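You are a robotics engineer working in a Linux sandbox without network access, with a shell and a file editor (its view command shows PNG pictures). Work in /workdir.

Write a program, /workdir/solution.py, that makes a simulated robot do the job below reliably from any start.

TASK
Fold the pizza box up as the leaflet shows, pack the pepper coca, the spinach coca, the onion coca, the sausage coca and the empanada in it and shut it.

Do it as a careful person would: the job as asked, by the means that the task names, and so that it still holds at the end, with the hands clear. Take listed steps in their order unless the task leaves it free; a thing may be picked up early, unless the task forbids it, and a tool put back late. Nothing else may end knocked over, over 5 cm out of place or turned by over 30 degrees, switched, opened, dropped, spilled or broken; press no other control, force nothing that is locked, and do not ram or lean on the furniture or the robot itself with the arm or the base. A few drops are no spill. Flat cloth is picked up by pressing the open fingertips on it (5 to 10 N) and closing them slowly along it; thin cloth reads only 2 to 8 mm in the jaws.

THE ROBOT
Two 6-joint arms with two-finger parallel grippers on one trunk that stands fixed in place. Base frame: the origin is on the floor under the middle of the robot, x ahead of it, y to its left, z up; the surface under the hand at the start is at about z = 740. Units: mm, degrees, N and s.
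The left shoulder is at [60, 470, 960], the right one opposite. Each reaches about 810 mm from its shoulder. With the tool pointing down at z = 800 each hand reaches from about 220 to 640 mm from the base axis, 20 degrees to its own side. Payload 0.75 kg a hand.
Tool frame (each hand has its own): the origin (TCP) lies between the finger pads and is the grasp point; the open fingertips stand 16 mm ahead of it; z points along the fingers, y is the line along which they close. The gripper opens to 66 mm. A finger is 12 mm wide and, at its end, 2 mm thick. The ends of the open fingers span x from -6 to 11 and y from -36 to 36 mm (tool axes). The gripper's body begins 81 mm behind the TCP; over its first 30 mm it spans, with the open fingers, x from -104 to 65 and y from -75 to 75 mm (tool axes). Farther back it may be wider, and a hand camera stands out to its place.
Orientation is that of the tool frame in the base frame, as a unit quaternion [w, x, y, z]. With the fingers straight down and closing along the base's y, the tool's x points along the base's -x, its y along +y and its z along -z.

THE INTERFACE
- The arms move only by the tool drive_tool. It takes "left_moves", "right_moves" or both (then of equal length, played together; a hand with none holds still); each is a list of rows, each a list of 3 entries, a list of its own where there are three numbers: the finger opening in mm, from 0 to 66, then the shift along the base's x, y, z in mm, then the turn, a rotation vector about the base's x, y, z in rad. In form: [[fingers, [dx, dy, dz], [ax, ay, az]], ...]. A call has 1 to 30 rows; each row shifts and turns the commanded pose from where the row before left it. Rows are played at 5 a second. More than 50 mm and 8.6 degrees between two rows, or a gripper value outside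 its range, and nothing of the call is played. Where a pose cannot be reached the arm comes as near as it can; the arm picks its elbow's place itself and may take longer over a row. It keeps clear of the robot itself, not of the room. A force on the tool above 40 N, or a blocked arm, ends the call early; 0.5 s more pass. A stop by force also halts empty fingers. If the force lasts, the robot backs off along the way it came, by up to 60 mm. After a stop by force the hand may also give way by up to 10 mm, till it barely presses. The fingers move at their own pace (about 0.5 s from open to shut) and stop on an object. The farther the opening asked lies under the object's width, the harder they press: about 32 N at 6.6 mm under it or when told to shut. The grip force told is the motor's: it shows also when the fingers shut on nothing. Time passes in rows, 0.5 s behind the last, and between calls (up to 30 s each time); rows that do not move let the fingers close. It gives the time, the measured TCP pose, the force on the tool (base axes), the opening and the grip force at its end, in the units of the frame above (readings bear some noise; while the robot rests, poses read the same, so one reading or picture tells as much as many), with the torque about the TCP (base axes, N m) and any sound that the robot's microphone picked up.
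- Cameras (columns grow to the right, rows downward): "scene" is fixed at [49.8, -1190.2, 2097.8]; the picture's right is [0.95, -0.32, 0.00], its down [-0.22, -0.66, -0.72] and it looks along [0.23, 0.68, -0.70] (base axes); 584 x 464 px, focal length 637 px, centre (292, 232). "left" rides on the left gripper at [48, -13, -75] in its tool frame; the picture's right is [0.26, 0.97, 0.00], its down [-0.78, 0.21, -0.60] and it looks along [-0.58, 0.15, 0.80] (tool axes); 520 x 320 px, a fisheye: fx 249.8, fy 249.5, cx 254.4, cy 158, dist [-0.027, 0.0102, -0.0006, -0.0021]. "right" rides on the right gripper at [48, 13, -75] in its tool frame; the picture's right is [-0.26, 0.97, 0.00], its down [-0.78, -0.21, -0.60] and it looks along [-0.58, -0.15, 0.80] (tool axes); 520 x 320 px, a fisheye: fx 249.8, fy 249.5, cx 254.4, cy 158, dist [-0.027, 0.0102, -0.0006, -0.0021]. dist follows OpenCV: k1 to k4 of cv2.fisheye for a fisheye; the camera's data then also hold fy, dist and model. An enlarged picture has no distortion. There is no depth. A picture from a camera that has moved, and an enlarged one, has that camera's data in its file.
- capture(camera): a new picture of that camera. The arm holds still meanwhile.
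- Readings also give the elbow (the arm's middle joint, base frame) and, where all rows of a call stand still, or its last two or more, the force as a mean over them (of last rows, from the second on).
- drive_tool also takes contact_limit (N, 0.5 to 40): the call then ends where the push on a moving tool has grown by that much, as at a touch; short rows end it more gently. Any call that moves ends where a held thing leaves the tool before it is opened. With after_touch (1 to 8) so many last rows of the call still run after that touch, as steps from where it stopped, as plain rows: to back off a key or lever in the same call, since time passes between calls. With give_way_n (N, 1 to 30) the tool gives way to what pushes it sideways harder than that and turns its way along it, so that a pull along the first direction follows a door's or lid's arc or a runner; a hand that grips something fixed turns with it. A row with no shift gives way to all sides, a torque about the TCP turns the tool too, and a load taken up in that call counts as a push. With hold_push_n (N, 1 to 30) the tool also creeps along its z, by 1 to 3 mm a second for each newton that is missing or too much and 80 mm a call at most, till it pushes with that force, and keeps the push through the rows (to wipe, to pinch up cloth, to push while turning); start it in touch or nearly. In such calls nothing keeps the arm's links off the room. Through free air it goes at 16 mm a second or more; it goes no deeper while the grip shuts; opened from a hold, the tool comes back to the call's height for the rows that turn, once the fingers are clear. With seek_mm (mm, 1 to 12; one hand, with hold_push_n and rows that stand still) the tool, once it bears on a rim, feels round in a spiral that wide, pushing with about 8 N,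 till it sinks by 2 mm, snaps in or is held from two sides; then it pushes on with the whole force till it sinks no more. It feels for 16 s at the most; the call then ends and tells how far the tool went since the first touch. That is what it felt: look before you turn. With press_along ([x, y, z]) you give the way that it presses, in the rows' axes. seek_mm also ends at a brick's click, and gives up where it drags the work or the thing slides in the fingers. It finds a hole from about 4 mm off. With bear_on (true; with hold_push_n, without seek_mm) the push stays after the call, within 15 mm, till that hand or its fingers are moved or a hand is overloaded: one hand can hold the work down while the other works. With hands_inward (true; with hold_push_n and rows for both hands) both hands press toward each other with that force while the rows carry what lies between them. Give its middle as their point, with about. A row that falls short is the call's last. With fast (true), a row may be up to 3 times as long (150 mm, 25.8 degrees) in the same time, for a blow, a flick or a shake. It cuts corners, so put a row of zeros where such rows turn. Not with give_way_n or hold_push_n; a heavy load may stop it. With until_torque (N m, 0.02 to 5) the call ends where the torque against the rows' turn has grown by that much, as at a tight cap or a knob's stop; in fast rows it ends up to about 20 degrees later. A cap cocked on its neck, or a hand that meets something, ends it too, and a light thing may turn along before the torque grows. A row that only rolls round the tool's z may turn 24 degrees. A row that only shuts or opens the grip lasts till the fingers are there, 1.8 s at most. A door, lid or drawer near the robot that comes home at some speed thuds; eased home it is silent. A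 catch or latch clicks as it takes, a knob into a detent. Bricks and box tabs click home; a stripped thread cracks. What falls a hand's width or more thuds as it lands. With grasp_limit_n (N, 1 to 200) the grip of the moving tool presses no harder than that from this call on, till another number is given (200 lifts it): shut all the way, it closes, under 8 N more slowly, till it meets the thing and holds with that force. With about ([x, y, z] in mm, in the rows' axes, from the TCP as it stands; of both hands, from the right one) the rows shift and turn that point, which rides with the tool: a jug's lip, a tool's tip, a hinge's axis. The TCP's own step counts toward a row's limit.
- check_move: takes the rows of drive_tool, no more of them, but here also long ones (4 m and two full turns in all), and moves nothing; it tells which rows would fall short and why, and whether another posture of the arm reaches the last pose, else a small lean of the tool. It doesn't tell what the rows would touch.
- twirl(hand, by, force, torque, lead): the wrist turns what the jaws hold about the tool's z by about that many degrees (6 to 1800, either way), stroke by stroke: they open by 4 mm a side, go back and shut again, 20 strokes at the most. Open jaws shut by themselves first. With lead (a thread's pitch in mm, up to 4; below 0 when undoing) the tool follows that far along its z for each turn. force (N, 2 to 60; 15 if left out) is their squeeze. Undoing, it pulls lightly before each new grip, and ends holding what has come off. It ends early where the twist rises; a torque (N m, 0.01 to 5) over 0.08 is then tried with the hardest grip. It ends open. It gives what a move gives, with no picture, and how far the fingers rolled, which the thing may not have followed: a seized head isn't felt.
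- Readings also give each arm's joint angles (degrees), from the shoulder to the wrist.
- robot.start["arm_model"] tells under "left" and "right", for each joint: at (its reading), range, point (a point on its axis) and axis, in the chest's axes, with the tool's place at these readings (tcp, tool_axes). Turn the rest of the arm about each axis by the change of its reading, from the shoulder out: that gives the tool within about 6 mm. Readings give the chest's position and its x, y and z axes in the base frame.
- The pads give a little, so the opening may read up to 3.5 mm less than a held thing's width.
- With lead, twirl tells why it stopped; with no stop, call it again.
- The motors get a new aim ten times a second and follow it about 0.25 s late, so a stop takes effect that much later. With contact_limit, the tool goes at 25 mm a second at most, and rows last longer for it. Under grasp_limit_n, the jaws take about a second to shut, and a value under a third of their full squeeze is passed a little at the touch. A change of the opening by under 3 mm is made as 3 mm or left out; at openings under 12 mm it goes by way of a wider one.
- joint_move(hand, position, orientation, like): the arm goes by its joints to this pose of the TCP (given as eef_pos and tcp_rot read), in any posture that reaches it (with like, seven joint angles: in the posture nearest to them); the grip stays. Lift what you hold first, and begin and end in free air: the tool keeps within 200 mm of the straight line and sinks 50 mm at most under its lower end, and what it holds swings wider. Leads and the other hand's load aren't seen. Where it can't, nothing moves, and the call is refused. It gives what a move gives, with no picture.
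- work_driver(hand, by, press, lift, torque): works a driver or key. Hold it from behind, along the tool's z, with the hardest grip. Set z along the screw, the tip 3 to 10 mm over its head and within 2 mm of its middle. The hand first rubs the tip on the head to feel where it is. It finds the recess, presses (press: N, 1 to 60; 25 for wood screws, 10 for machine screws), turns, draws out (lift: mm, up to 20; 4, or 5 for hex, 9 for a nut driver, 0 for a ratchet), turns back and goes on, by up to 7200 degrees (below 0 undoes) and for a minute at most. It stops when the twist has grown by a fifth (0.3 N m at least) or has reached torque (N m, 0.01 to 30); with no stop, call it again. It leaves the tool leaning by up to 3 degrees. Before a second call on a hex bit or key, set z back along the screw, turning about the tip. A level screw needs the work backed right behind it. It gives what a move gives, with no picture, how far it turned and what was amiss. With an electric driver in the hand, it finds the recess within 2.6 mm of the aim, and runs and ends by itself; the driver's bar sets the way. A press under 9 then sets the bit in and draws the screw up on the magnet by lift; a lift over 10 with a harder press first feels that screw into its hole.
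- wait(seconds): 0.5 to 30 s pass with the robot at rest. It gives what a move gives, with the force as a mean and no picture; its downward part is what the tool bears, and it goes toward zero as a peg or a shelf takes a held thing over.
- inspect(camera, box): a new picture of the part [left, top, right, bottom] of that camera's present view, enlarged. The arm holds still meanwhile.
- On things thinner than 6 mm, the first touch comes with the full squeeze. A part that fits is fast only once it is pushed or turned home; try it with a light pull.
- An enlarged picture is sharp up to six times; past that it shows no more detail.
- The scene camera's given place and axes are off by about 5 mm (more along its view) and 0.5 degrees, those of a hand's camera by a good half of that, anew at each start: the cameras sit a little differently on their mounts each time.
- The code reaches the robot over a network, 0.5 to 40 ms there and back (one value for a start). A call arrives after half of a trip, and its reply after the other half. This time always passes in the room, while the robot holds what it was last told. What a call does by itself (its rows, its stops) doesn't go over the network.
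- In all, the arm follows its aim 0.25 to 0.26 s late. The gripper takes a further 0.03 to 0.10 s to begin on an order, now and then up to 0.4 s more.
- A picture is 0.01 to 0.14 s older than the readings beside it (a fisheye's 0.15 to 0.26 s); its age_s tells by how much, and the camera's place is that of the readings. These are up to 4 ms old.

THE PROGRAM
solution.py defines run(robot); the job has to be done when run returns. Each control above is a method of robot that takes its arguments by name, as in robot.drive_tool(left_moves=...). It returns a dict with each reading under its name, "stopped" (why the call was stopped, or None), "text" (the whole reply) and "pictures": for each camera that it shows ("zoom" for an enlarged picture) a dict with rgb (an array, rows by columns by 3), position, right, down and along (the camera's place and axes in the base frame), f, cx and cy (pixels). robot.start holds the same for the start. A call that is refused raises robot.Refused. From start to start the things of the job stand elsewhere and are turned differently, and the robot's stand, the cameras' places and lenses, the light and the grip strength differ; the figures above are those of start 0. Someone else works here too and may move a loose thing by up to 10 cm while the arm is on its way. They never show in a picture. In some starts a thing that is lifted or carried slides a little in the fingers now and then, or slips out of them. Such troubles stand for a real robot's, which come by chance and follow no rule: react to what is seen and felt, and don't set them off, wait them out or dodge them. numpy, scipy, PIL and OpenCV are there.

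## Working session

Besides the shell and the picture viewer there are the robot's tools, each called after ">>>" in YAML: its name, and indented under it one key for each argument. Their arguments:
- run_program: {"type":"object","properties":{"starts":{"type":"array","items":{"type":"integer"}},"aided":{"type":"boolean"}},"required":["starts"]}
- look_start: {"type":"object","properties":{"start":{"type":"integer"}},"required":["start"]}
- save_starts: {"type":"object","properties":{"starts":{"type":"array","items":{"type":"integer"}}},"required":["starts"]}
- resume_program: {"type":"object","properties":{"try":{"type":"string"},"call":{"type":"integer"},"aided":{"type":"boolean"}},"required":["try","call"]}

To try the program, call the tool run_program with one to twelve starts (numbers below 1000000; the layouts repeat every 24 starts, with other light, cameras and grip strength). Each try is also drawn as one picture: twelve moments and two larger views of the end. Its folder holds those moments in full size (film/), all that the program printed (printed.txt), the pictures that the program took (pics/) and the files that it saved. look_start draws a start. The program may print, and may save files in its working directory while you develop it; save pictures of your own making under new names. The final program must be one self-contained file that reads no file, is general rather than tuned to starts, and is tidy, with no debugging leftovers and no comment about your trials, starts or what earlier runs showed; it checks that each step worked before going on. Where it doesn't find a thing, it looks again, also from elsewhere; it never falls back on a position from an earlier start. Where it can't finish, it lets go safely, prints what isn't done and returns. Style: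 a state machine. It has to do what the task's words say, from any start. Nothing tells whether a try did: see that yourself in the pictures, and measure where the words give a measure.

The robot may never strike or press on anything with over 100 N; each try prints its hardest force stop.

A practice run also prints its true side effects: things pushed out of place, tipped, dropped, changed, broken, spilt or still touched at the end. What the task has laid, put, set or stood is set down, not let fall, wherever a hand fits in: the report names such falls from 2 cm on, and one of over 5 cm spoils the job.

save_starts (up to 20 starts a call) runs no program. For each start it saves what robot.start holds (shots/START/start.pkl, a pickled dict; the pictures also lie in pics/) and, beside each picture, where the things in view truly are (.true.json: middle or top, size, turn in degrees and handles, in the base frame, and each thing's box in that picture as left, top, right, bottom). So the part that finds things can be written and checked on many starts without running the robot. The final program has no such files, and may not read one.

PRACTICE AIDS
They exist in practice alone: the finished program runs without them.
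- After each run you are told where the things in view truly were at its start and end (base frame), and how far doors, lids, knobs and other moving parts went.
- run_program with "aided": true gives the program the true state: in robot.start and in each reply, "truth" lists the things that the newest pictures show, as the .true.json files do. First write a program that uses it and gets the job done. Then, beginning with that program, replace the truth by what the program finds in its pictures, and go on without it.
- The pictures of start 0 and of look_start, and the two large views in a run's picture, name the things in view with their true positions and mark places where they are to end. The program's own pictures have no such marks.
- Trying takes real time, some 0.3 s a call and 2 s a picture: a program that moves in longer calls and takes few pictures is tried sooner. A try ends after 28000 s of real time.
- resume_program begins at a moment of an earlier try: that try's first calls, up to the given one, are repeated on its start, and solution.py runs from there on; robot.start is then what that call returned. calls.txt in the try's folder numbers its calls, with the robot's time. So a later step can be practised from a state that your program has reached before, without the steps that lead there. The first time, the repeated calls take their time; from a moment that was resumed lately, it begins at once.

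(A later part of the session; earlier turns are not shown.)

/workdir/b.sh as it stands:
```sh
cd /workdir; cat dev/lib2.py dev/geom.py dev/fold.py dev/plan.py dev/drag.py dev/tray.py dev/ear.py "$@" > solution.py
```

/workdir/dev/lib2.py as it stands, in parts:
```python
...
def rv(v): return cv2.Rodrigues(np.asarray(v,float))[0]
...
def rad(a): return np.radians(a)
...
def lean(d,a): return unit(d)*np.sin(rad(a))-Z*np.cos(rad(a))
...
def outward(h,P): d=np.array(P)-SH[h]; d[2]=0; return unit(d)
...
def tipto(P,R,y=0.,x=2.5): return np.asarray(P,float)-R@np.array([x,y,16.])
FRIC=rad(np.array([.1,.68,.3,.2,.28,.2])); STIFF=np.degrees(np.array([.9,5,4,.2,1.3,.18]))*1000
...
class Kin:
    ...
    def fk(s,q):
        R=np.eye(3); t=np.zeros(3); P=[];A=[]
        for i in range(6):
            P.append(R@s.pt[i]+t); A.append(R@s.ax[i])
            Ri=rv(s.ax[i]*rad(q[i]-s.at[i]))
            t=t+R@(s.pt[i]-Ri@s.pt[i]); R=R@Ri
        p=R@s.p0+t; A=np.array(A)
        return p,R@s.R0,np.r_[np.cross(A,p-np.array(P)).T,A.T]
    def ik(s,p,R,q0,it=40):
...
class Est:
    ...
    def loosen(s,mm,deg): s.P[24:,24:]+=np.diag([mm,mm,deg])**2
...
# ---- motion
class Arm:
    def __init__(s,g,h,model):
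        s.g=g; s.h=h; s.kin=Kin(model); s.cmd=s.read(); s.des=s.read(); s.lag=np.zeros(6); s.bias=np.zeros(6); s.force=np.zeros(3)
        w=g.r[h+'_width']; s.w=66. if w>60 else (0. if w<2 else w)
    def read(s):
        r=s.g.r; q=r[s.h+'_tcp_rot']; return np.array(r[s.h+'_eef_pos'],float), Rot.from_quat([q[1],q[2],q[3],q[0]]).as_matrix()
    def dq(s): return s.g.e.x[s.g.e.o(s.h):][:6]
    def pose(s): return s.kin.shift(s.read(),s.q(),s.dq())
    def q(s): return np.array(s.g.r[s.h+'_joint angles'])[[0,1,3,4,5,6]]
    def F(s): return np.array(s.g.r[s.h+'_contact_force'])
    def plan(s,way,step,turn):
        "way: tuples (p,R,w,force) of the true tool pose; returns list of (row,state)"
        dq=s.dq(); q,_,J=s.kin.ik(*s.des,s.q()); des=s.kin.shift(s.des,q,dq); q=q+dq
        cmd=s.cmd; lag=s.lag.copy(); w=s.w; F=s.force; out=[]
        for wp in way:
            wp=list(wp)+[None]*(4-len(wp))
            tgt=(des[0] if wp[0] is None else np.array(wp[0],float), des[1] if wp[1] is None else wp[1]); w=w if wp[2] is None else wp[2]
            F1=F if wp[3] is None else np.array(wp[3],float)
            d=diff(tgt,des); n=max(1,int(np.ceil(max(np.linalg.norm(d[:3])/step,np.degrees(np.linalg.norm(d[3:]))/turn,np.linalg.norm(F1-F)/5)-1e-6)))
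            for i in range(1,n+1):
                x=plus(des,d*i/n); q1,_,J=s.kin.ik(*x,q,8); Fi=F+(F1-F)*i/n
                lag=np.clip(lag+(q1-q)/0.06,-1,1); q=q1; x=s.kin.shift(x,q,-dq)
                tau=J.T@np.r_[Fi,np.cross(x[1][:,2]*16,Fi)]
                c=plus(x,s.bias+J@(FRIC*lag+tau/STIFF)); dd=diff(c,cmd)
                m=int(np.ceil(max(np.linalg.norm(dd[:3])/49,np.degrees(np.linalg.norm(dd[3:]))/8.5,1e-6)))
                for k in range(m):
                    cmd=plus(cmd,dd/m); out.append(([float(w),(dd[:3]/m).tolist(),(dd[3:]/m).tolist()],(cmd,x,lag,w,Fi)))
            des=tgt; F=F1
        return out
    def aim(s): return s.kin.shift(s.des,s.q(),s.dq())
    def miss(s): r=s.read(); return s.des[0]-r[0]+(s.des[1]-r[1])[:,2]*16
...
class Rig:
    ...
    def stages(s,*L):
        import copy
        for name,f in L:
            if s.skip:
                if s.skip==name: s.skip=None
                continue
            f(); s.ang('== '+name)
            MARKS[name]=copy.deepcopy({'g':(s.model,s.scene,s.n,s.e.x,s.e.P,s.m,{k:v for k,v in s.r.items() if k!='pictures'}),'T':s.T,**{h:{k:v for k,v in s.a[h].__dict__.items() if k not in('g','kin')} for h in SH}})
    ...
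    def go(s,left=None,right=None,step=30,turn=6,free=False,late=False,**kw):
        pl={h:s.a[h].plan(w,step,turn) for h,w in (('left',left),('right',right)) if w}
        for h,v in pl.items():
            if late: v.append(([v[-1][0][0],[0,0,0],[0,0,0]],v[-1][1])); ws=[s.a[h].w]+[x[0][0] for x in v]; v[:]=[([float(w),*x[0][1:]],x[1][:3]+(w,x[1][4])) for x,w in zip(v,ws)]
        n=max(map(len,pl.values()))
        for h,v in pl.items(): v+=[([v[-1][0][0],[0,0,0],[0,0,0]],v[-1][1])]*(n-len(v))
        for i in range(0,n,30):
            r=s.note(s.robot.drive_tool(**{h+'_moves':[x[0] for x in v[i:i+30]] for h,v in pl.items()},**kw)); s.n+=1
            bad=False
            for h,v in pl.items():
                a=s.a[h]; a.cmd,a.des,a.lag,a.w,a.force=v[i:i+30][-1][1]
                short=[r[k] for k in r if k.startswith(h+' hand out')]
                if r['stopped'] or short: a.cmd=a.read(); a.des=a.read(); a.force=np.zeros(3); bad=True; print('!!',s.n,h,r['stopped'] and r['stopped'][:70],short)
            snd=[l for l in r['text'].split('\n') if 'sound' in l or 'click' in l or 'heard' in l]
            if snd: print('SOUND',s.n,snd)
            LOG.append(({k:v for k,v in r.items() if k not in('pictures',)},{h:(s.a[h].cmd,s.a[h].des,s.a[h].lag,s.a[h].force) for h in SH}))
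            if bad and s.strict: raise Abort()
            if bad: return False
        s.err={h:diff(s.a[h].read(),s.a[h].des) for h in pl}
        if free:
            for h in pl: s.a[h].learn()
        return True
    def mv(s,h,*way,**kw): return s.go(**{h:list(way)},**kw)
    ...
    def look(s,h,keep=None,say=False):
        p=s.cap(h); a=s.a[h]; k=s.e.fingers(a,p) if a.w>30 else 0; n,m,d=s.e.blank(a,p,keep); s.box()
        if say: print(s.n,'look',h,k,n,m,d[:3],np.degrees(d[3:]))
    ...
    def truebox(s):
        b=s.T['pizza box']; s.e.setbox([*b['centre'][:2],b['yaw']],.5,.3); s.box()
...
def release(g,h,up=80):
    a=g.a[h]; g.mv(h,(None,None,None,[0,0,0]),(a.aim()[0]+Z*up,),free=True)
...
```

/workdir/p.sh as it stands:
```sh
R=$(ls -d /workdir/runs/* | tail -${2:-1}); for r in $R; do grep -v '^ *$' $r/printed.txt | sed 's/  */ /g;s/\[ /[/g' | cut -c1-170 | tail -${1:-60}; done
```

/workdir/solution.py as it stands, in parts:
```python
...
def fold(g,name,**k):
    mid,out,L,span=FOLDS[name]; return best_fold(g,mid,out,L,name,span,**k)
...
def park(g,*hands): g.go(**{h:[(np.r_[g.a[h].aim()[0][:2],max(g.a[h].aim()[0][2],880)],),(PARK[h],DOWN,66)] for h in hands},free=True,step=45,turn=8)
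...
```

```bash
cd /workdir && ls -la start0/pics pics runs | head -100; cat dev/fake.py
```

```text
pics:
total 8
drwxr-xr-x 2 agent agent 4096 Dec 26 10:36 .
drwxr-xr-x 8 agent agent 4096 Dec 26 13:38 ..

runs:
total 204
drwxr-xr-x 51 agent agent 4096 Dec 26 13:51 .
drwxr-xr-x  8 agent agent 4096 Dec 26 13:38 ..
drwxr-xr-x  4 agent agent 4096 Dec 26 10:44 003_start1
drwxr-xr-x  4 agent agent 4096 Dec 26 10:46 004_start1
drwxr-xr-x  4 agent agent 4096 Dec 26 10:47 005_start6
drwxr-xr-x  4 agent agent 4096 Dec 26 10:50 006_start21
drwxr-xr-x  4 agent agent 4096 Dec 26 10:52 007_start1
drwxr-xr-x  4 agent agent 4096 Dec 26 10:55 008_start1
drwxr-xr-x  4 agent agent 4096 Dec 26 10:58 009_start1
drwxr-xr-x  4 agent agent 4096 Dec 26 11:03 010_start21
drwxr-xr-x  4 agent agent 4096 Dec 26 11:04 010_start3
drwxr-xr-x  4 agent agent 4096 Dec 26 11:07 011_start3
drwxr-xr-x  4 agent agent 4096 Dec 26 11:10 012_start12
drwxr-xr-x  4 agent agent 4096 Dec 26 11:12 013_start3
drwxr-xr-x  4 agent agent 4096 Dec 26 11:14 014_start3
drwxr-xr-x  4 agent agent 4096 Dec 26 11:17 015_start3
drwxr-xr-x  4 agent agent 4096 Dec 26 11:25 016_start21
drwxr-xr-x  4 agent agent 4096 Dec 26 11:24 016_start3
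drwxr-xr-x  4 agent agent 4096 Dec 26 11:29 017_start3
drwxr-xr-x  4 agent agent 4096 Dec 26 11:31 018_start3
drwxr-xr-x  4 agent agent 4096 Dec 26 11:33 019_start0
drwxr-xr-x  4 agent agent 4096 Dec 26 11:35 020_start0
drwxr-xr-x  4 agent agent 4096 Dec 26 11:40 021_start0
drwxr-xr-x  4 agent agent 4096 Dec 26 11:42 022_start0
drwxr-xr-x  4 agent agent 4096 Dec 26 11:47 023_start0
drwxr-xr-x  4 agent agent 4096 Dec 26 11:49 024_start0
drwxr-xr-x  4 agent agent 4096 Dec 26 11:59 025_start21
drwxr-xr-x  4 agent agent 4096 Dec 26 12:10 026_start21
drwxr-xr-x  4 agent agent 4096 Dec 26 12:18 027_start21
drwxr-xr-x  4 agent agent 4096 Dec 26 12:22 028_start21
drwxr-xr-x  4 agent agent 4096 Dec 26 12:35 029_start21
drwxr-xr-x  4 agent agent 4096 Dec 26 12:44 030_start21
drwxr-xr-x  4 agent agent 4096 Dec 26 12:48 031_start21
drwxr-xr-x  4 agent agent 4096 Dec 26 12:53 032_start21
drwxr-xr-x  4 agent agent 4096 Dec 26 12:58 033_start21
drwxr-xr-x  4 agent agent 4096 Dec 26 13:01 034_start0
drwxr-xr-x  4 agent agent 4096 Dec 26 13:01 034_start21
drwxr-xr-x  4 agent agent 4096 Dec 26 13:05 035_start21
drwxr-xr-x  4 agent agent 4096 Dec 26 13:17 036_start21
drwxr-xr-x  4 agent agent 4096 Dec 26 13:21 037_start21
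drwxr-xr-x  4 agent agent 4096 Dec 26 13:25 038_start21
drwxr-xr-x  4 agent agent 4096 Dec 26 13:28 039_start21
drwxr-xr-x  4 agent agent 4096 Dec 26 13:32 040_start21
drwxr-xr-x  4 agent agent 4096 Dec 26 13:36 041_start21
drwxr-xr-x  4 agent agent 4096 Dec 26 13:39 042_start21
drwxr-xr-x  4 agent agent 4096 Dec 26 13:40 043_start21
drwxr-xr-x  4 agent agent 4096 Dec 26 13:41 044_start21
drwxr-xr-x  4 agent agent 4096 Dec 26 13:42 045_start21
drwxr-xr-x  4 agent agent 4096 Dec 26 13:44 046_start21
drwxr-xr-x  4 agent agent 4096 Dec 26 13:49 047_start21
drwxr-xr-x  4 agent agent 4096 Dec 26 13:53 048_start21

start0/pics:
total 844
drwxr-xr-x 2 agent agent   4096 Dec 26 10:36 .
drwxr-xr-x 3 agent agent   4096 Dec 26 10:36 ..
-rw-r--r-- 1 agent agent    271 Jan  1  1970 000_left.json
-rw-r--r-- 1 agent agent 227164 Jan  1  1970 000_left.png
-rw-r--r-- 1 agent agent    273 Jan  1  1970 000_right.json
-rw-r--r-- 1 agent agent 233138 Jan  1  1970 000_right.png
-rw-r--r-- 1 agent agent    195 Jan  1  1970 000_scene.json
-rw-r--r-- 1 agent agent 380804 Jan  1  1970 000_scene.png
import sys,pickle,json
st=int(sys.argv[1]); src=sys.argv[2] if len(sys.argv)>2 else 'solution.py'
G={}; exec(open('/workdir/dev/lib2.py').read(),G); exec(open('/workdir/dev/geom.py').read(),G); globals().update(G)
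class Fake:
    class Refused(Exception): pass
    def __init__(s,st):
        s.start=pickle.load(open(f'/workdir/shots/{st}/start.pkl','rb')); T={}
        for c in ['scene','left','right']:
            for t in json.load(open(f'/workdir/shots/{st}/pics/000_{c}.true.json'))['things']: T[t['name']]=t
        s.start['truth']=list(T.values()); s.k={h:Kin(s.start['arm_model'][h]) for h in SH}; s.q={h:s.k[h].at.copy() for h in SH}
        s.c={h:s.k[h].fk(s.q[h])[:2] for h in SH}; s.w={h:66 for h in SH}; s.n=0
    def reply(s):
        r={'stopped':None,'text':'','truth':s.start['truth'],'pictures':{c:s.start['pictures']['scene'] for c in ('left','right','scene','zoom')}}
        for h in SH:
            p,R,_=s.k[h].fk(s.q[h]); q=Rot.from_matrix(R).as_quat()
            r.update({h+'_eef_pos':p,h+'_tcp_rot':q[[3,0,1,2]],h+'_contact_force':[0,0,0],h+'_width':max(s.w[h],50 if s.w[h]==45 else 0),h+'_grip_force':0,h+'_moment':[0,0,0],h+'_joint angles':np.insert(s.q[h],2,0)})
        return r
    def drive_tool(s,left_moves=None,right_moves=None,**kw):
        s.n+=1; mv={h:m for h,m in (('left',left_moves),('right',right_moves)) if m}; W={}
        def warn(k,v): W[k]=min(W.get(k,1e9),round(float(v)))
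        for i in range(len(next(iter(mv.values())))):
            for h,m in mv.items():
                s.w[h]=m[i][0]; s.c[h]=plus(s.c[h],np.r_[m[i][1],m[i][2]]); q,e,_=s.k[h].ik(*s.c[h],s.q[h],60); s.q[h]=q
                if e>1: warn(h+' reach',-e)
                if abs(q[4])<12: warn(h+' singular',abs(q[4]))
                if q[2]<22: warn(h+' elbow',q[2])
                if max(abs(q[3]),abs(q[5]))>168: warn(h+' roll',175-max(abs(q[3]),abs(q[5])))
            C={h:armcloud(h,s.k[h],s.q[h],s.w[h]) for h in SH}
            d=gap(C['left'],C['right'])
            if d<35: warn('arms',d)
            for h in mv:
                d=platform_gap(C[h])
                if d<12: warn(h+' platform',d)
                z=C[h][240:,2].min()-740
                if z<15: warn(h+' body height',z)
        if W: print('   WARN',s.n,W)
        return s.reply()
    def capture(s,**k): s.n+=1; return s.reply()
    inspect=capture; wait=capture
if __name__=='__main__':
    S={'START':st}; exec(open(src).read(),S); S['done']=lambda:0; S['FAKE']=True
    S['Rig'].ang=lambda *a:0; S['Rig'].look=lambda *a,**k:0; S['FRIC']*=0; S['STIFF']*=1e6
    S['run'](Fake(st))
```

```bash
cd /workdir && ls runs/003_start1 runs/003_start1/pics runs/003_start1/film; ls view; cat runs/048_start21/calls.txt | head -20
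```

```text
runs/003_start1:
calls.txt
film
film.png
pics
printed.txt
solution.py

runs/003_start1/film:
00_0s.png
01_0s.png
02_0s.png
03_0s.png
04_0s.png
05_0s.png
06_0s.png
07_0s.png
08_0s.png
09_0s.png
10_0s.png
11_0s.png

runs/003_start1/pics:
000_left.json
000_left.png
000_right.json
000_right.png
000_scene.json
000_scene.png
001_zoom.json
001_zoom.png
002_zoom.json
002_zoom.png
003_zoom.json
003_zoom.png
004_zoom.json
004_zoom.png
005_zoom.json
005_zoom.png
a.png
b.png
c.png
m0.png
m1.png
1 1.9 s drive_tool
2 4.1 s drive_tool
3 4.1 s capture
4 6.6 s drive_tool
5 6.7 s capture
6 10.3 s drive_tool
7 10.3 s capture
8 13.5 s drive_tool
9 15.5 s drive_tool
10 15.5 s capture
11 18.1 s drive_tool
12 18.2 s capture
13 21.6 s drive_tool
14 21.6 s capture
15 24.7 s drive_tool
16 27.5 s drive_tool
17 28.4 s drive_tool
18 29.8 s drive_tool
19 32.2 s drive_tool
20 33.1 s drive_tool
```

View /workdir/runs/003_start1/pics/001_zoom.png

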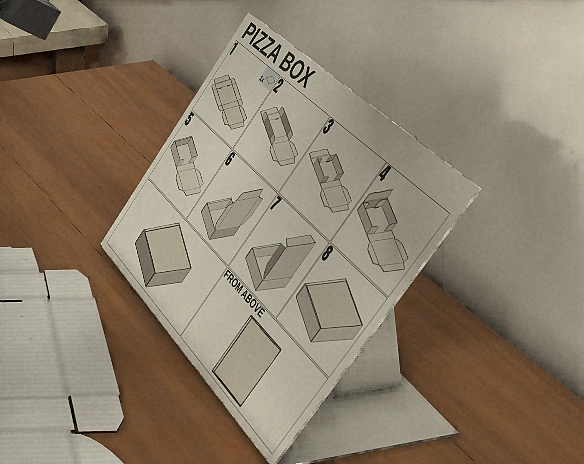

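```bash
cd /workdir && cat > dev/lg.py <<'E'
import pickle,sys,glob,numpy as np
np.set_printoptions(precision=1,suppress=True,linewidth=200)
d=sorted(glob.glob('runs/*'))[-1] if len(sys.argv)<5 else 'runs/'+sys.argv[4]
L,P=pickle.load(open(d+'/log.pkl','rb')); h=sys.argv[1]
for i,(r,c) in enumerate(L):
    if int(sys.argv[2])<=i<int(sys.argv[3]):
        print(i,r['time'],np.array(r[h+'_eef_pos']),'F',np.array(r[h+'_contact_force']),'ff',c[h][3],'lag',np.round(c[h][2]).astype(int),'w',r[h+'_width'],r[h+'_grip_force'],'STOP' if r['stopped'] else '')
E
python3 dev/lg.py right 38 66
```

```text
38 95.8 [ 362.1 -317.   760. ] F [-4.5 -4.2 22.3] ff [  0.    0.  -10.5] lag [ 1  1 -1  0  1  1] w 58.7 5.2 
39 96.6 [ 362.  -316.9  760. ] F [-5.  -3.  24.2] ff [  0.    0.  -13.8] lag [ 1  1 -1  0  1  1] w 58.4 5.8 
40 97.8 [ 359.4 -315.7  761.1] F [-1.1 -3.9  2.3] ff [  0.4   3.  -13.8] lag [ 1 -1 -1 -1  1  1] w 52.0 2.9 
41 99.1 [ 359.2 -315.3  760.9] F [ 4.2  2.4 16.3] ff [  0.    0.  -31.1] lag [ 1 -1 -1 -1  1  1] w 51.8 2.7 
42 100.1 [ 359.1 -315.4  760.8] F [-0.1  1.  23.7] ff [  0.    0.  -38.6] lag [ 1 -1 -1 -1  1  1] w 51.8 2.5 
43 100.8 [ 359.1 -315.6  760.7] F [ 1.7  1.7 24.9] ff [  0.    0.  -40.9] lag [ 1 -1 -1 -1  1  1] w 52.0 2.7 
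44 102.0 [ 360.  -317.1  762.3] F [4.  3.2 6. ] ff [0. 0. 0.] lag [ 1  1 -1 -1  1  1] w 56.1 2.1 STOP
45 103.1 [ 359.7 -319.3  764. ] F [ 0.9  0.6 -1.8] ff [0. 0. 0.] lag [-1 -1  1  1 -1 -1] w 49.9 0.0 STOP
46 104.1 [ 371.5 -302.6  768.4] F [ 4.5  3.6 -4.4] ff [0. 0. 0.] lag [-1 -1  1  1 -1 -1] w 65.5 0.1 
47 105.0 [ 368.  -305.8  766.4] F [1.  0.  2.3] ff [0. 0. 0.] lag [-1  1  1 -1 -1  1] w 65.5 0.1 
48 106.5 [ 367.2 -306.   760.7] F [-3.3 -3.  19. ] ff [  0.   0. -10.] lag [ 1  1 -1 -1 -1  1] w 66.0 0.1 
49 108.5 [ 366.9 -306.8  760.2] F [-4.6 -7.7 17.7] ff [  0.4   3.  -10. ] lag [ 1  1 -1 -1  1  1] w 59.1 5.0 
50 109.4 [ 366.9 -306.9  760.1] F [-4.1 -3.5 21.6] ff [  0.    0.  -16.5] lag [ 1  1 -1 -1  1  1] w 59.1 4.1 
51 110.1 [ 367.  -306.9  760. ] F [-2.  -3.7 26.2] ff [  0.    0.  -20.3] lag [ 1  1 -1 -1  1  1] w 59.1 4.6 
52 111.4 [ 363.9 -306.3  760.7] F [ 0.5 -3.9  8.4] ff [  0.4   3.  -20.3] lag [ 1 -1 -1 -1  1  1] w 54.5 6.8 
53 112.5 [ 363.8 -306.4  760.4] F [ 4.3  0.8 21.7] ff [ -0.    0.  -33.3] lag [ 1 -1 -1 -1  1  1] w 54.5 6.6 
54 113.2 [ 363.8 -306.4  760.4] F [ 5.1  1.8 21.4] ff [  0.   0. -37.] lag [ 1 -1 -1 -1  1  1] w 54.5 7.1 
55 114.0 [ 363.8 -306.5  760.3] F [ 2.3  0.  26.3] ff [  0.    0.  -40.9] lag [ 1 -1 -1 -1  1  1] w 54.5 7.2 
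56 115.1 [ 361.9 -304.1  762.2] F [  2.2 -10.1  35.1] ff [  0.4   3.  -40.9] lag [ 1  1 -1 -1  1  1] w 52.9 18.3 
57 116.0 [ 362.6 -304.4  763.7] F [-0.3 -1.   8. ] ff [0. 0. 0.] lag [ 1  1 -1 -1  1  1] w 61.6 0.1 STOP
58 118.3 [ 362.2 -308.1  787.1] F [ 3.8  3.2 -4.1] ff [0. 0. 0.] lag [-1 -1  1  1 -1 -1] w 66.0 0.0 
59 119.0 [ 368.4 -297.9  772.9] F [-4.5 -1.8  2.4] ff [0. 0. 0.] lag [-1  1 -1  1 -1 -1] w 66.0 0.0 
60 120.0 [ 371.8 -298.7  766.3] F [-2.9 -0.8  2.8] ff [0. 0. 0.] lag [-1  1  0 -1 -1  1] w 66.0 0.1 
61 121.5 [ 372.5 -298.7  763.6] F [ 0.6  0.1 21.1] ff [  0.   0. -10.] lag [ 0  1  1 -1 -1  1] w 65.8 0.0 
62 123.0 [ 371.8 -299.8  763. ] F [-2.3 -8.5 22.9] ff [  0.4   3.  -10. ] lag [ 1  1 -1 -1  1  1] w 58.7 3.1 
63 123.8 [ 371.8 -300.3  762.8] F [-1.  -4.  26.9] ff [  0.    0.  -12.9] lag [ 1  1 -1 -1  1  1] w 57.7 1.7 
64 125.0 [ 370.8 -301.8  761.5] F [-3.6 -8.1 19.3] ff [  0.4   3.  -12.9] lag [ 1  1 -1 -1  1  1] w 50.8 2.1 
65 125.9 [ 370.6 -302.3  761.2] F [-0.2 -2.8 21.1] ff [  0.    0.  -18.3] lag [ 1  1 -1 -1  1  1] w 49.7 0.1 
```

```bash
cd /workdir && cat > dev/lg.py <<'E'
import pickle,sys,glob,numpy as np
exec(open('dev/lib2.py').read())
d=sorted(glob.glob('runs/*'))[-1] if len(sys.argv)<5 else 'runs/'+sys.argv[4]
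L,P=pickle.load(open(d+'/log.pkl','rb')); h=sys.argv[1]; kin=Kin(pickle.load(open(f'shots/{int(d.split("start")[1])%24}/start.pkl','rb'))['arm_model'][h])
q0=None
for i,(r,c) in enumerate(L):
    q=np.array(r[h+'_joint angles'])[[0,1,3,4,5,6]]
    if int(sys.argv[2])<=i<int(sys.argv[3]):
        J=kin.fk(q)[2]; w=np.r_[r[h+'_contact_force'],np.array(r[h+'_moment'])*1000]; fr=np.linalg.solve(J.T,STIFF*FRIC*c[h][2])
        print(i,'F',w[:3].round(),'true',(w+fr)[:3].round(),'ff',c[h][3].round(),'lag',np.round(c[h][2]).astype(int),'dq',q-q0,'w',r[h+'_width'],r[h+'_grip_force'],'STOP' if r['stopped'] else '')
    q0=q
E
python3 dev/lg.py right 2 45 | sed 's/  */ /g;s/\. / /g;s/\.\]/]/g'
```

```text
2 F [2 1 2] true [ 3 2 -5] ff [0 0 0] lag [ 1 1 1 1 -1 -1] dq [ 0.1 0.6 1 0.1 -1.9 0 ] w 65.5 0.0 
3 F [-7 -3 16] true [7 5 9] ff [ 0 0 -10] lag [ 1 1 -1 0 0 0] dq [ 0.3 1.3 -0.8 -1.2 0.4 0.7] w 64.6 0.0 
4 F [-6 -3 18] true [ 8 5 11] ff [ 0 0 -13] lag [ 1 1 -1 0 0 0] dq [ 0.1 0 0 -0.4 0 0.4] w 64.6 0.1 
5 F [10 4 8] true [-5 -5 15] ff [ -3 0 -13] lag [ 1 -1 1 0 -1 1] dq [-0.1 -0.3 0.7 0.7 -0.6 -0.5] w 58.7 4.5 
6 F [ 7 7 19] true [-8 -1 25] ff [ 0 0 -26] lag [ 1 -1 1 0 -1 1] dq [ 0.2 -0.2 0.3 -0.8 -0.4 0.7] w 58.4 4.4 
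7 F [ 7 7 24] true [-9 -1 30] ff [ 0 0 -31] lag [ 1 -1 1 0 -1 1] dq [ 0.1 0 0 -0.3 0 0.3] w 58.4 4.1 
8 F [ 3 4 26] true [-12 -4 32] ff [ 0 0 -33] lag [ 1 -1 1 0 -1 1] dq [ 0.2 0 0 -0.6 0 0.5] w 58.4 4.1 
9 F [15 8 26] true [ 0 0 32] ff [ -3 0 -33] lag [ 1 -1 1 -1 -1 1] dq [ 0.2 -1 1.8 -0.2 -2.2 0.1] w 58.2 16.4 
10 F [15 6 26] true [ 2 -1 33] ff [ -3 0 -33] lag [ 1 -1 1 -1 -1 1] dq [ 1.4 -3.9 7.5 -4 -9.5 3.9] w 57.5 22.4 
11 F [16 7 25] true [ 3 -1 32] ff [ -3 0 -33] lag [ 1 -1 1 -1 -1 1] dq [ 0.6 -1.3 2.7 -2 -3.6 2.1] w 57.3 21.9 
12 F [15 7 26] true [ 2 -1 33] ff [ -3 0 -33] lag [ 1 -1 1 -1 -1 1] dq [ 0.8 -1.3 2.8 -3.2 -3.8 3.2] w 57.0 21.5 
13 F [15 5 30] true [ 3 -3 37] ff [ -3 0 -33] lag [ 1 -1 1 -1 -1 1] dq [ 1.4 -1.5 3.3 -7 -4.6 7.5] w 55.4 17.8 
14 F [-6 -3 0] true [ 9 5 -5] ff [0 0 0] lag [-1 1 -1 1 1 -1] dq [ -4.7 4.7 -15.8 16.6 23.5 -17.5] w 66.0 0.0 
15 F [4 2 0] true [-10 -3 2] ff [0 0 0] lag [-1 -1 1 -1 1 1] dq [ -9.3 -57.7 42.6 -6.1 16.1 74.5] w 66.0 0.1 
16 F [-8 -7 1] true [19 14 -2] ff [0 0 0] lag [ 1 1 -1 1 1 -1] dq [ 17.9 75.1 -81.7 11.7 5 -62.5] w 66.0 0.0 
17 F [3 1 2] true [ 5 3 -4] ff [0 0 0] lag [ 1 1 1 -1 -1 -1] dq [ 0.6 2.6 1.7 -0.8 -7.6 -0.5] w 66.0 0.1 
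18 F [2 1 2] true [ 4 3 -5] ff [0 0 0] lag [-1 1 1 1 -1 -1] dq [ 0 0.4 1.6 0.7 -2.1 -0.7] w 66.0 0.1 
19 F [-0 3 12] true [26 24 6] ff [ 0 0 -10] lag [-1 1 -1 -1 1 1] dq [ 0.3 1.4 -1.7 -1.8 1.2 0.7] w 65.5 0.0 
20 F [ 7 6 21] true [33 26 15] ff [ 0 0 -16] lag [-1 1 -1 -1 1 1] dq [ 0 0 0.2 -0.3 -0.2 0.6] w 66.0 0.0 
21 F [ 9 4 12] true [-16 -16 17] ff [ -3 0 -16] lag [ 1 -1 1 -1 -1 1] dq [ 0.2 -0.4 0.6 0.3 0 -0.1] w 58.9 6.6 
22 F [ 0 4 25] true [-25 -16 31] ff [ 0 0 -26] lag [ 1 -1 1 -1 -1 1] dq [ 0.7 -0.2 0.3 -2.1 -0.4 1.3] w 58.9 6.3 
23 F [14 10 21] true [-8 -8 27] ff [ -3 0 -26] lag [ 1 -1 1 -1 -1 1] dq [ 0.1 -2.2 4.3 -0.1 -3.9 -0.2] w 58.7 16.7 
24 F [ 6 8 27] true [-16 -11 32] ff [ 0 0 -30] lag [ 1 -1 1 -1 -1 1] dq [ 0.5 -0.1 0.1 -1.5 -0.1 1.1] w 58.4 16.8 
25 F [15 8 25] true [-2 -7 31] ff [ -3 0 -30] lag [ 1 -1 1 -1 -1 1] dq [ 1.2 -5.5 11.3 -3.9 -11.7 2.3] w 54.5 15.4 
26 F [15 8 27] true [-1 -7 33] ff [ -3 0 -30] lag [ 1 -1 1 -1 -1 1] dq [ 0.9 -1.8 3.7 -3.3 -4.3 2.6] w 54.5 15.2 
27 F [14 8 27] true [-1 -6 33] ff [ -3 0 -30] lag [ 1 -1 1 -1 -1 1] dq [ 0.8 -1.5 3.3 -3.3 -3.9 3.1] w 54.3 15.5 
28 F [15 7 28] true [ 1 -7 34] ff [ -3 0 -30] lag [ 1 -1 1 -1 -1 1] dq [ 1.4 -1.9 4.6 -7.3 -5.3 7.5] w 54.1 15.0 
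29 F [-9 -7 1] true [14 11 -3] ff [0 0 0] lag [-1 1 -1 1 1 -1] dq [ -5.6 8.5 -23.2 20.1 27.2 -17.1] w 66.0 0.1 
30 F [5 2 0] true [-9 -4 2] ff [0 0 0] lag [-1 -1 1 -1 1 1] dq [-19.2 -73.8 73.6 -8.2 6.8 61.8] w 66.0 0.0 
31 F [-4 -3 2] true [ 7 3 -8] ff [0 0 0] lag [ 1 1 -1 -1 -1 1] dq [ 7.6 27.4 2.7 -2.2 -33.5 23.8] w 66.0 0.1 
32 F [-0 0 3] true [ 8 4 -9] ff [0 0 0] lag [-1 1 -1 -1 -1 -1] dq [ -0.8 9.1 0 -0.3 -10.6 -1.2] w 66.0 0.1 
33 F [2 1 2] true [ 3 2 -10] ff [0 0 0] lag [ 1 1 1 -1 -1 1] dq [ 0.7 1.2 0.5 -0.9 -0.8 2.3] w 66.0 0.2 
34 F [-9 -3 24] true [ 0 1 11] ff [ 0 0 -10] lag [-1 1 -1 1 -1 -1] dq [-0.4 1 -0.2 0.9 -0.4 -1.1] w 66.0 0.1 
35 F [-10 -4 23] true [-1 0 11] ff [ 0 0 -8] lag [-1 1 -1 1 -1 -1] dq [ 0 0.1 -0.3 -0.1 0.4 0 ] w 66.0 0.1 
36 F [-9 -3 20] true [0 1 8] ff [ 0 0 -5] lag [-1 1 -1 1 -1 -1] dq [ 0 0.1 0 -0.1 0 0.4] w 66.0 0.1 
37 F [ -9 -11 20] true [ 1 -5 10] ff [ 0 3 -5] lag [ 1 1 -1 0 1 1] dq [-0.4 0 -0.2 0.8 0.4 -0.8] w 58.7 5.5 
38 F [-4 -4 22] true [ 6 1 13] ff [ 0 0 -10] lag [ 1 1 -1 0 1 1] dq [ 0.1 0.1 0 -0.2 0 0.2] w 58.7 5.2 
39 F [-5 -3 24] true [ 5 3 15] ff [ 0 0 -14] lag [ 1 1 -1 0 1 1] dq [ 0.1 0 0 -0.6 0 0.7] w 58.4 5.8 
40 F [-1 -4 2] true [-1 -3 12] ff [ 0 3 -14] lag [ 1 -1 -1 -1 1 1] dq [ 1.1 -0.2 -0.2 -2.8 1.2 3.5] w 52.0 2.9 
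41 F [ 4 2 16] true [ 4 3 26] ff [ 0 0 -31] lag [ 1 -1 -1 -1 1 1] dq [ 0.2 0.1 0 -0.4 0 0.6] w 51.8 2.7 
42 F [-0 1 24] true [-0 2 33] ff [ 0 0 -39] lag [ 1 -1 -1 -1 1 1] dq [ 0.1 0 0 -0.3 -0.1 0.4] w 51.8 2.5 
43 F [ 2 2 25] true [ 2 2 35] ff [ 0 0 -41] lag [ 1 -1 -1 -1 1 1] dq [-0.2 0 0 0.6 0 -0.5] w 52.0 2.7 
44 F [4 3 6] true [14 9 -3] ff [0 0 0] lag [ 1 1 -1 -1 1 1] dq [ 1.2 0.7 -2.3 -4.7 4.8 5.1] w 56.1 2.1 STOP
```

```bash
cd /workdir
python3 - <<'E'
s=open('dev/lib2.py').read()
s=s.replace("lag=np.clip(lag+(q1-q)/0.06,-1,1); q=q1;","lag=np.clip(lag+(q1-q)/0.06,-1,1) if s.frozen is None else s.frozen; q=q1;")
s=s.replace("class Arm:\n","class Arm:\n    frozen=None\n")
s=s.replace("    def aim(s):","""    def push(s):
        J=s.kin.fk(s.q())[2]; return s.F()+np.linalg.solve(J.T,STIFF*FRIC*s.lag)[:3]
    def freeze(s,p0,p1,N):
        "fix the friction feed-forward for a move in contact; gives the push that stays clear of the force stop"
        q0,_,J=s.kin.ik(*p0[:2],s.q()); s.frozen=np.clip((s.kin.ik(*p1[:2],q0)[0]-q0)/1.,-1,1); fr=-np.linalg.solve(J.T,STIFF*FRIC*s.frozen)[:3]
        while N>8 and np.linalg.norm(fr+Z*N)>32: N-=1
        return N
    def aim(s):""")
s=s.replace("a.force=np.zeros(3); bad=True;","a.force=np.zeros(3); a.frozen=None; bad=True;")
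open('dev/lib2.py','w').write(s)
E
cat > dev/fold.py <<'E'
FAKE=False; QUIET=True
def bite_path(L,d,a0,tmax,goal):
    "(tilt, opening, squeeze, flap angle) with one fingertip anchored d inside the crease"
    A=np.array([-d,1.5]); e=lambda a:np.array([np.cos(rad(a)),np.sin(rad(a))])
    edge=lambda a:L*e(a)+1.5*e(a-90)-A
    hc=max(edge(a0)[1],-2.4); out=[]; a=a0; t=0
    while a0<36 and t<tmax:
        a+=2; D=edge(a); t=np.degrees(np.arctan2(D[1],D[0])-np.arcsin(hc/np.linalg.norm(D)))
        out.append((t,D@e(t)-.09*max(hc,0),4,a))
    if a0>=36 or a-t>40:
        while a<min(goal,tmax+84):
            a+=2; D=edge(a); t=t if a0<36 else min(tmax,tmax*(a-a0)/max(104-a0,20)); out.append((t,min(66,D@e(t)-.09*(D@e(t+90))),1.5,a))
        if d>.74*L:
            r=(A+out[-1][1]*e(t))@e(a)
            while a<goal:
                a+=2; D=r*e(a)+1.5*e(a-90)-A; t=np.degrees(np.arctan2(D[1],D[0]))
                if edge(a)@e(t)-.09*(edge(a)@e(t+90))*-1<1: break
                out.append((t,np.linalg.norm(D),1.5,a))
    return out
def thin(path,dt=4,dw=3.2):
    out=[path[0]]
    for p in path[1:-1]:
        if abs(p[0]-out[-1][0])>=dt or abs(p[1]-out[-1][1])>=dw: out.append(p)
    return out+[path[-1]]
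class Fold:
    def __init__(s,g,h,hinge,out,L,name,lean0=0):
        s.g=g; s.h=h; s.a=g.a[h]; s.hinge=hinge; s.out=np.array(out,float); s.L=L; s.name=name; s.lean0=lean0; s.skew=6 if lean0 else 0; s.frame()
    def frame(s):
        g=s.g; s.o=g.B@s.out; s.ax=np.cross(s.o,Z); s.H=g.W(*s.hinge,0); d=outward(s.h,s.H)
        z=lean(s.ax*np.sign(s.ax@d),s.lean0); s.R0=frame(z,s.o)
        if s.R0[:,0]@-d<0: s.R0=frame(z,-s.o)
        s.so=np.sign(s.R0[:,1]@s.o); k=-1 if s.R0[2,0]>0 else 1; s.xc=2.5+5*k*min(1,s.lean0/3)
        s.R0=rv(-Z*rad(s.skew)*np.sign(np.cross(Z,s.R0[:,0]*k)@s.o))@s.R0
    def R(s,t): return rv(s.ax*rad(t))@s.R0
    def at(s,I,t,w,sq=0,F=None): return tipto(I,s.R(t),-s.so*w/2,s.xc),s.R(t),max(w-sq,0),F
    def angle(s): T=s.g.T; return T[s.name]['now']+(T['wall top']['now'] if s.name=='inner wall' else 0)
    def W(s): return s.g.r[s.h+'_width']
    def tips(s): p,R=s.a.pose(); return [p+R@[s.xc,k*s.so*s.W()/2,16] for k in(-1,1)]
    def say(s,tag):
        if not FAKE: s.txt+=f" |{tag} a{s.angle():.0f} w{s.W():.0f} g{s.g.r[s.h+'_grip_force']:.0f} N{s.a.push()[2]:.0f}"
    def land(s,d,t0,hov,first):
        g,h=s.g,s.h; s.frame(); s.txt=f'd{d:.0f}'
        if first: g.mv(h,s.at(s.H-s.o*d+Z*70,t0,66),free=True,step=45,turn=8); g.e.loosen(4,2); g.look(h)
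        g.truebox(); s.frame(); I=s.H-s.o*d+Z*3
        g.mv(h,s.at(I+Z*hov,t0,66),free=True); g.mv(h,s.at(I+Z*hov,t0,66),s.at(I+Z*6,t0,66),free=True,step=12)
        g.mv(h,s.at(I,t0,66),(None,None,None,-Z*12),step=3); return I
    def leave(s,I,t,w,a):
        g,h=s.g,s.h; n=max(int((66-w)/6),3); g.mv(h,(None,None,None,-Z*6)); s.a.frozen=None
        g.mv(h,*[s.at(I,t+(10-t)*(k/n)**2,w+(66-w)*min(1,k/(n-1))) for k in range(1,n+1)],(None,None,None,[0,0,0]),s.at(I+Z*15,5,66),turn=8,late=True)
        g.mv(h,s.at(I+Z*(s.L*np.sin(rad(min(90,.63*a)))+10),0,66),free=True)
        if FAKE: return .63*a-10.5
        print(g.n,s.txt,f'r{s.angle():.0f}',*map(int,g.T['pizza box']['centre'][:2]),int(g.T['pizza box']['yaw'])); return s.angle()
    def pry(s,first=False,top=50):
        g,h,a=s.g,s.h,s.a; t0=-3.3; I=s.land(62.5-s.L,t0,14,first)
        N=a.freeze(s.at(I,t0,62.5),s.at(I,12,62.5),31); F=-Z*N-s.o*3
        g.mv(h,s.at(I,t0,66,0,-Z*16),s.at(I,t0,62.5,6,-Z*16-s.o*3),(None,),(None,),late=True); g.mv(h,(None,None,None,F)); s.say(f'N{N}')
        for al in (2,13,21,30,40,top):
            if al<14: I=np.r_[s.tips()[0][:2],743]; w=s.W(); d=w-s.L+1
            t=np.degrees(np.arctan2(s.L*np.sin(rad(al))-3,s.L*np.cos(rad(al))+d))+.5; w1=w-al*al/500*(d+3)/11
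            if t>42: break
            g.mv(h,s.at(I,t,w1,11 if al>2 else 8,F),turn=3); s.say('')
            if al>2 and s.W()<w1-9.5 and not FAKE: break
        return s.leave(I,t,w1,al)
    def bite(s,a0,goal=160,tmax=40,first=False):
        g,h=s.g,s.h; d=min(66-s.L*np.cos(rad(a0))-1.5*np.sin(rad(a0))-(4 if a0<10 else 3.5),s.L+2); t0=-2.2 if a0<5 else -1.5
        I=s.land(d,t0,max(12,s.L*np.sin(rad(a0))+10),first); path=thin(bite_path(s.L,d,a0,tmax,goal))
        N=s.a.freeze(s.at(I,t0,path[0][1]),s.at(I,*path[-1][:2]),26 if a0<10 else 20); F=-Z*N-s.o*2
        g.mv(h,(None,None,None,F),s.at(I,t0,path[0][1],7 if a0<36 else 1.5,F),(None,),late=True)
        p1=[p for p in path if p[2]>2]; p2=[p for p in path if p[2]<2]
        if p1: g.mv(h,*[s.at(I,t,w,(9 if t<3 else 12) if a-t<36 else 5) for t,w,_,a in p1],turn=8); s.say(f'{p1[-1][3]:.0f}')
        if p2: g.mv(h,*[s.at(I,t,w,k+a/40,F-Z*max(0,a-125)/7) for t,w,k,a in p2],(None,),(None,),turn=8,late=True); s.say(f'{p2[-1][3]:.0f}')
        return s.leave(I,*path[-1][:2],path[-1][3])
    def run(s,goal=160,enough=80,most=9,a=0):
        for k in range(most):
            a=s.pry(k==0) if a<2.5 else s.bite(a,goal,first=k==0)
            if a>enough: break
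        release(s.g,s.h,50); return a
E
cat > dev/e25.py <<'E'
def main(g,robot):
    def side(name):
        g.truebox(); k,m=fold(g,name); print(name,k.h,k.lean0,round(m,1)); k.run(152,78); park(g,k.h)
    g.stages(('place',0),('far',lambda:side('left side')),('near',lambda:side('right side')))
    print(' '*700)
RESUME=('034_start21','place')
E
sh b.sh dev/e25.py; grep -n "bear" solution.py | cut -c1-100
```

```text
463:    g.mv(h,(T,),(None,None,None,-Z*10),step=4); bear(g,h,want)
```

>>> resume_program:
  try: "034_start21"
  call: 25
  aided: true

```text
start 21: the program ran to its end; ended at 171 s after 81 calls; force stops 1, the hardest at 46 N; side effects: coca box right back ear is still touched; coca box left side is still touched; picture: runs/049_start21/film.png
truly, at the start (base frame, mm): pizza box middle [376.0, 18.0, 741.0], turned 171.0 degrees; pepper coca middle [400.0, 286.0, 760.0], turned -65.0 degrees; pizza box inside top [376.0, 17.0, 743.0], turned 171.0 degrees; spinach coca middle [473.0, 328.0, 760.0], turned -66.0 degrees; onion coca middle [547.0, 371.0, 760.0], turned -56.0 degrees; sausage coca middle [445.0, -457.0, 760.0], turned 99.0 degrees; empanada middle [361.0, -470.0, 760.0], turned 102.0 degrees; pizza box back wall middle [359.0, -98.0, 741.0], turned to -0.0 degrees (shut 90.0, open 0.0); pizza box lid middle [342.0, -208.0, 741.0], turned to 0.0 degrees (shut 90.0, open 0.0); pizza box right back ear middle [233.0, -78.0, 741.0], turned to 0.0 degrees (shut 90.0, open 0.0); pizza box right lid wing middle [226.0, -194.0, 741.0], turned to 0.0 degrees (shut 90.0, open 0.0); pizza box right front ear middle [268.0, 153.0, 741.0], turned to -0.0 degrees (shut 90.0, open 0.0); pizza box left back ear middle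 [485.0, -116.0, 741.0], turned to 0.0 degrees (shut 90.0, open 0.0); pizza box left lid wing middle [458.0, -229.0, 741.0], turned to 0.0 degrees (shut 90.0, open 0.0); pizza box front wall middle [394.0, 134.0, 741.0], turned to -0.0 degrees (shut 90.0, open 0.0); pizza box wall top middle [398.0, 163.0, 741.0], turned to -0.0 degrees (shut 90.0, open 0.0)
truly, at the end (base frame, mm): pizza box middle [294.0, 40.0, 741.0], turned 158.0 degrees; pepper coca middle [399.0, 288.0, 760.0], turned -65.0 degrees; pizza box inside top [293.0, 38.0, 743.0], turned 158.0 degrees; spinach coca middle [473.0, 330.0, 760.0], turned -67.0 degrees; onion coca middle [547.0, 371.0, 760.0], turned -57.0 degrees; sausage coca middle [445.0, -457.0, 760.0], turned 99.0 degrees; empanada middle [361.0, -470.0, 760.0], turned 102.0 degrees; pizza box left back ear middle [332.0, -100.0, 763.0], turned to -12.8 degrees (shut 90.0, open 0.0); pizza box left side middle [371.0, 9.0, 759.0], turned to 137.8 degrees (shut 90.0, open 0.0); pizza box back wall middle [251.0, -69.0, 742.0], turned to 0.3 degrees (shut 90.0, open 0.0); pizza box left lid wing middle [317.0, -220.0, 742.0], turned to 0.2 degrees (shut 90.0, open 0.0); pizza box lid middle [209.0, -174.0, 742.0], turned to -0.3 degrees (shut 90.0, open 0.0); pizza box left front ear middle [418.0, 116.0, 764.0], turned to -12.8 degrees (shut 90.0, open 0.0); pizza box front wall middle [337.0, 149.0, 742.0], turned to 0.4 degrees (shut 90.0, open 0.0); pizza box right back ear middle [133.0, -22.0, 742.0], turned to 0.2 degrees (shut 90.0, open 0.0); pizza box right side middle [176.0, 86.0, 742.0], turned to 0.4 degrees (shut 90.0, open 0.0)
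truly, parts that move: pizza box back wall turns from 90 (shut) to 0 (open) degrees: -0 at the start, -0 to 0.3 on the way, 0.3 at the end; pizza box lid turns from 90 (shut) to 0 (open) degrees: 0 at the start, -0.3 to 0 on the way, -0.3 at the end; pizza box right back ear turns from 90 (shut) to 0 (open) degrees: 0 at the start, 0 to 0.2 on the way, 0.2 at the end; pizza box right lid wing turns from 90 (shut) to 0 (open) degrees: 0 at the start, 0 to 0.1 on the way, 0.1 at the end; pizza box right front ear turns from 90 (shut) to 0 (open) degrees: -0 at the start, -0 to -0 on the way, 0 at the end; pizza box left back ear turns from 90 (shut) to 0 (open) degrees: 0 at the start, -17.6 to 0.7 on the way, -12.8 at the end; pizza box left lid wing turns from 90 (shut) to 0 (open) degrees: 0 at the start, 0 to 0.2 on the way, 0.2 at the end; pizza box front wall turns from 90 (shut) to 0 (open) degrees: -0 at the start, -0 to 0.6 on the way, 0.4 at the end
left side right 12 1.3
37 d11 |N8 a0 w57 g0 N6 | a2 w50 g2 N12 | a0 w38 g0 N11 r0 356 22 177
48 d11 |N20 a0 w59 g7 N21 | a2 w56 g11 N18 | a10 w49 g10 N19 | a0 w43 g0 N21 r0 338 21 174
60 d11 |N28 a0 w59 g6 N29 | a3 w56 g11 N27 | a11 w52 g16 N27 | a17 w51 g16 N30 | a4 w40 g0 N30 r4 328 21 171
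68 d11 |52 a7 w42 g0 N29 r7 321 22 169
76 d11 |55 a42 w49 g9 N35 r18 317 28 164
84 d13 |68 a55 w46 g6 N27 r26 311 35 160
92 d16 |80 a51 w48 g6 N27 r27 302 39 159
101 d16 |77 a82 w46 g0 N20 |125 a131 w12 g4 N24 r70 297 41 158
!! 106 right stopped in row 19 (right hand): the force on the tool passed its limit []
```

```bash
cd /workdir && sh p.sh
```

```text
left side right 12 1.3
37 d11 |N8 a0 w57 g0 N6 | a2 w50 g2 N12 | a0 w38 g0 N11 r0 356 22 177
48 d11 |N20 a0 w59 g7 N21 | a2 w56 g11 N18 | a10 w49 g10 N19 | a0 w43 g0 N21 r0 338 21 174
60 d11 |N28 a0 w59 g6 N29 | a3 w56 g11 N27 | a11 w52 g16 N27 | a17 w51 g16 N30 | a4 w40 g0 N30 r4 328 21 171
68 d11 |52 a7 w42 g0 N29 r7 321 22 169
76 d11 |55 a42 w49 g9 N35 r18 317 28 164
84 d13 |68 a55 w46 g6 N27 r26 311 35 160
92 d16 |80 a51 w48 g6 N27 r27 302 39 159
101 d16 |77 a82 w46 g0 N20 |125 a131 w12 g4 N24 r70 297 41 158
!! 106 right stopped in row 19 (right hand): the force on the tool passed its limit []
```

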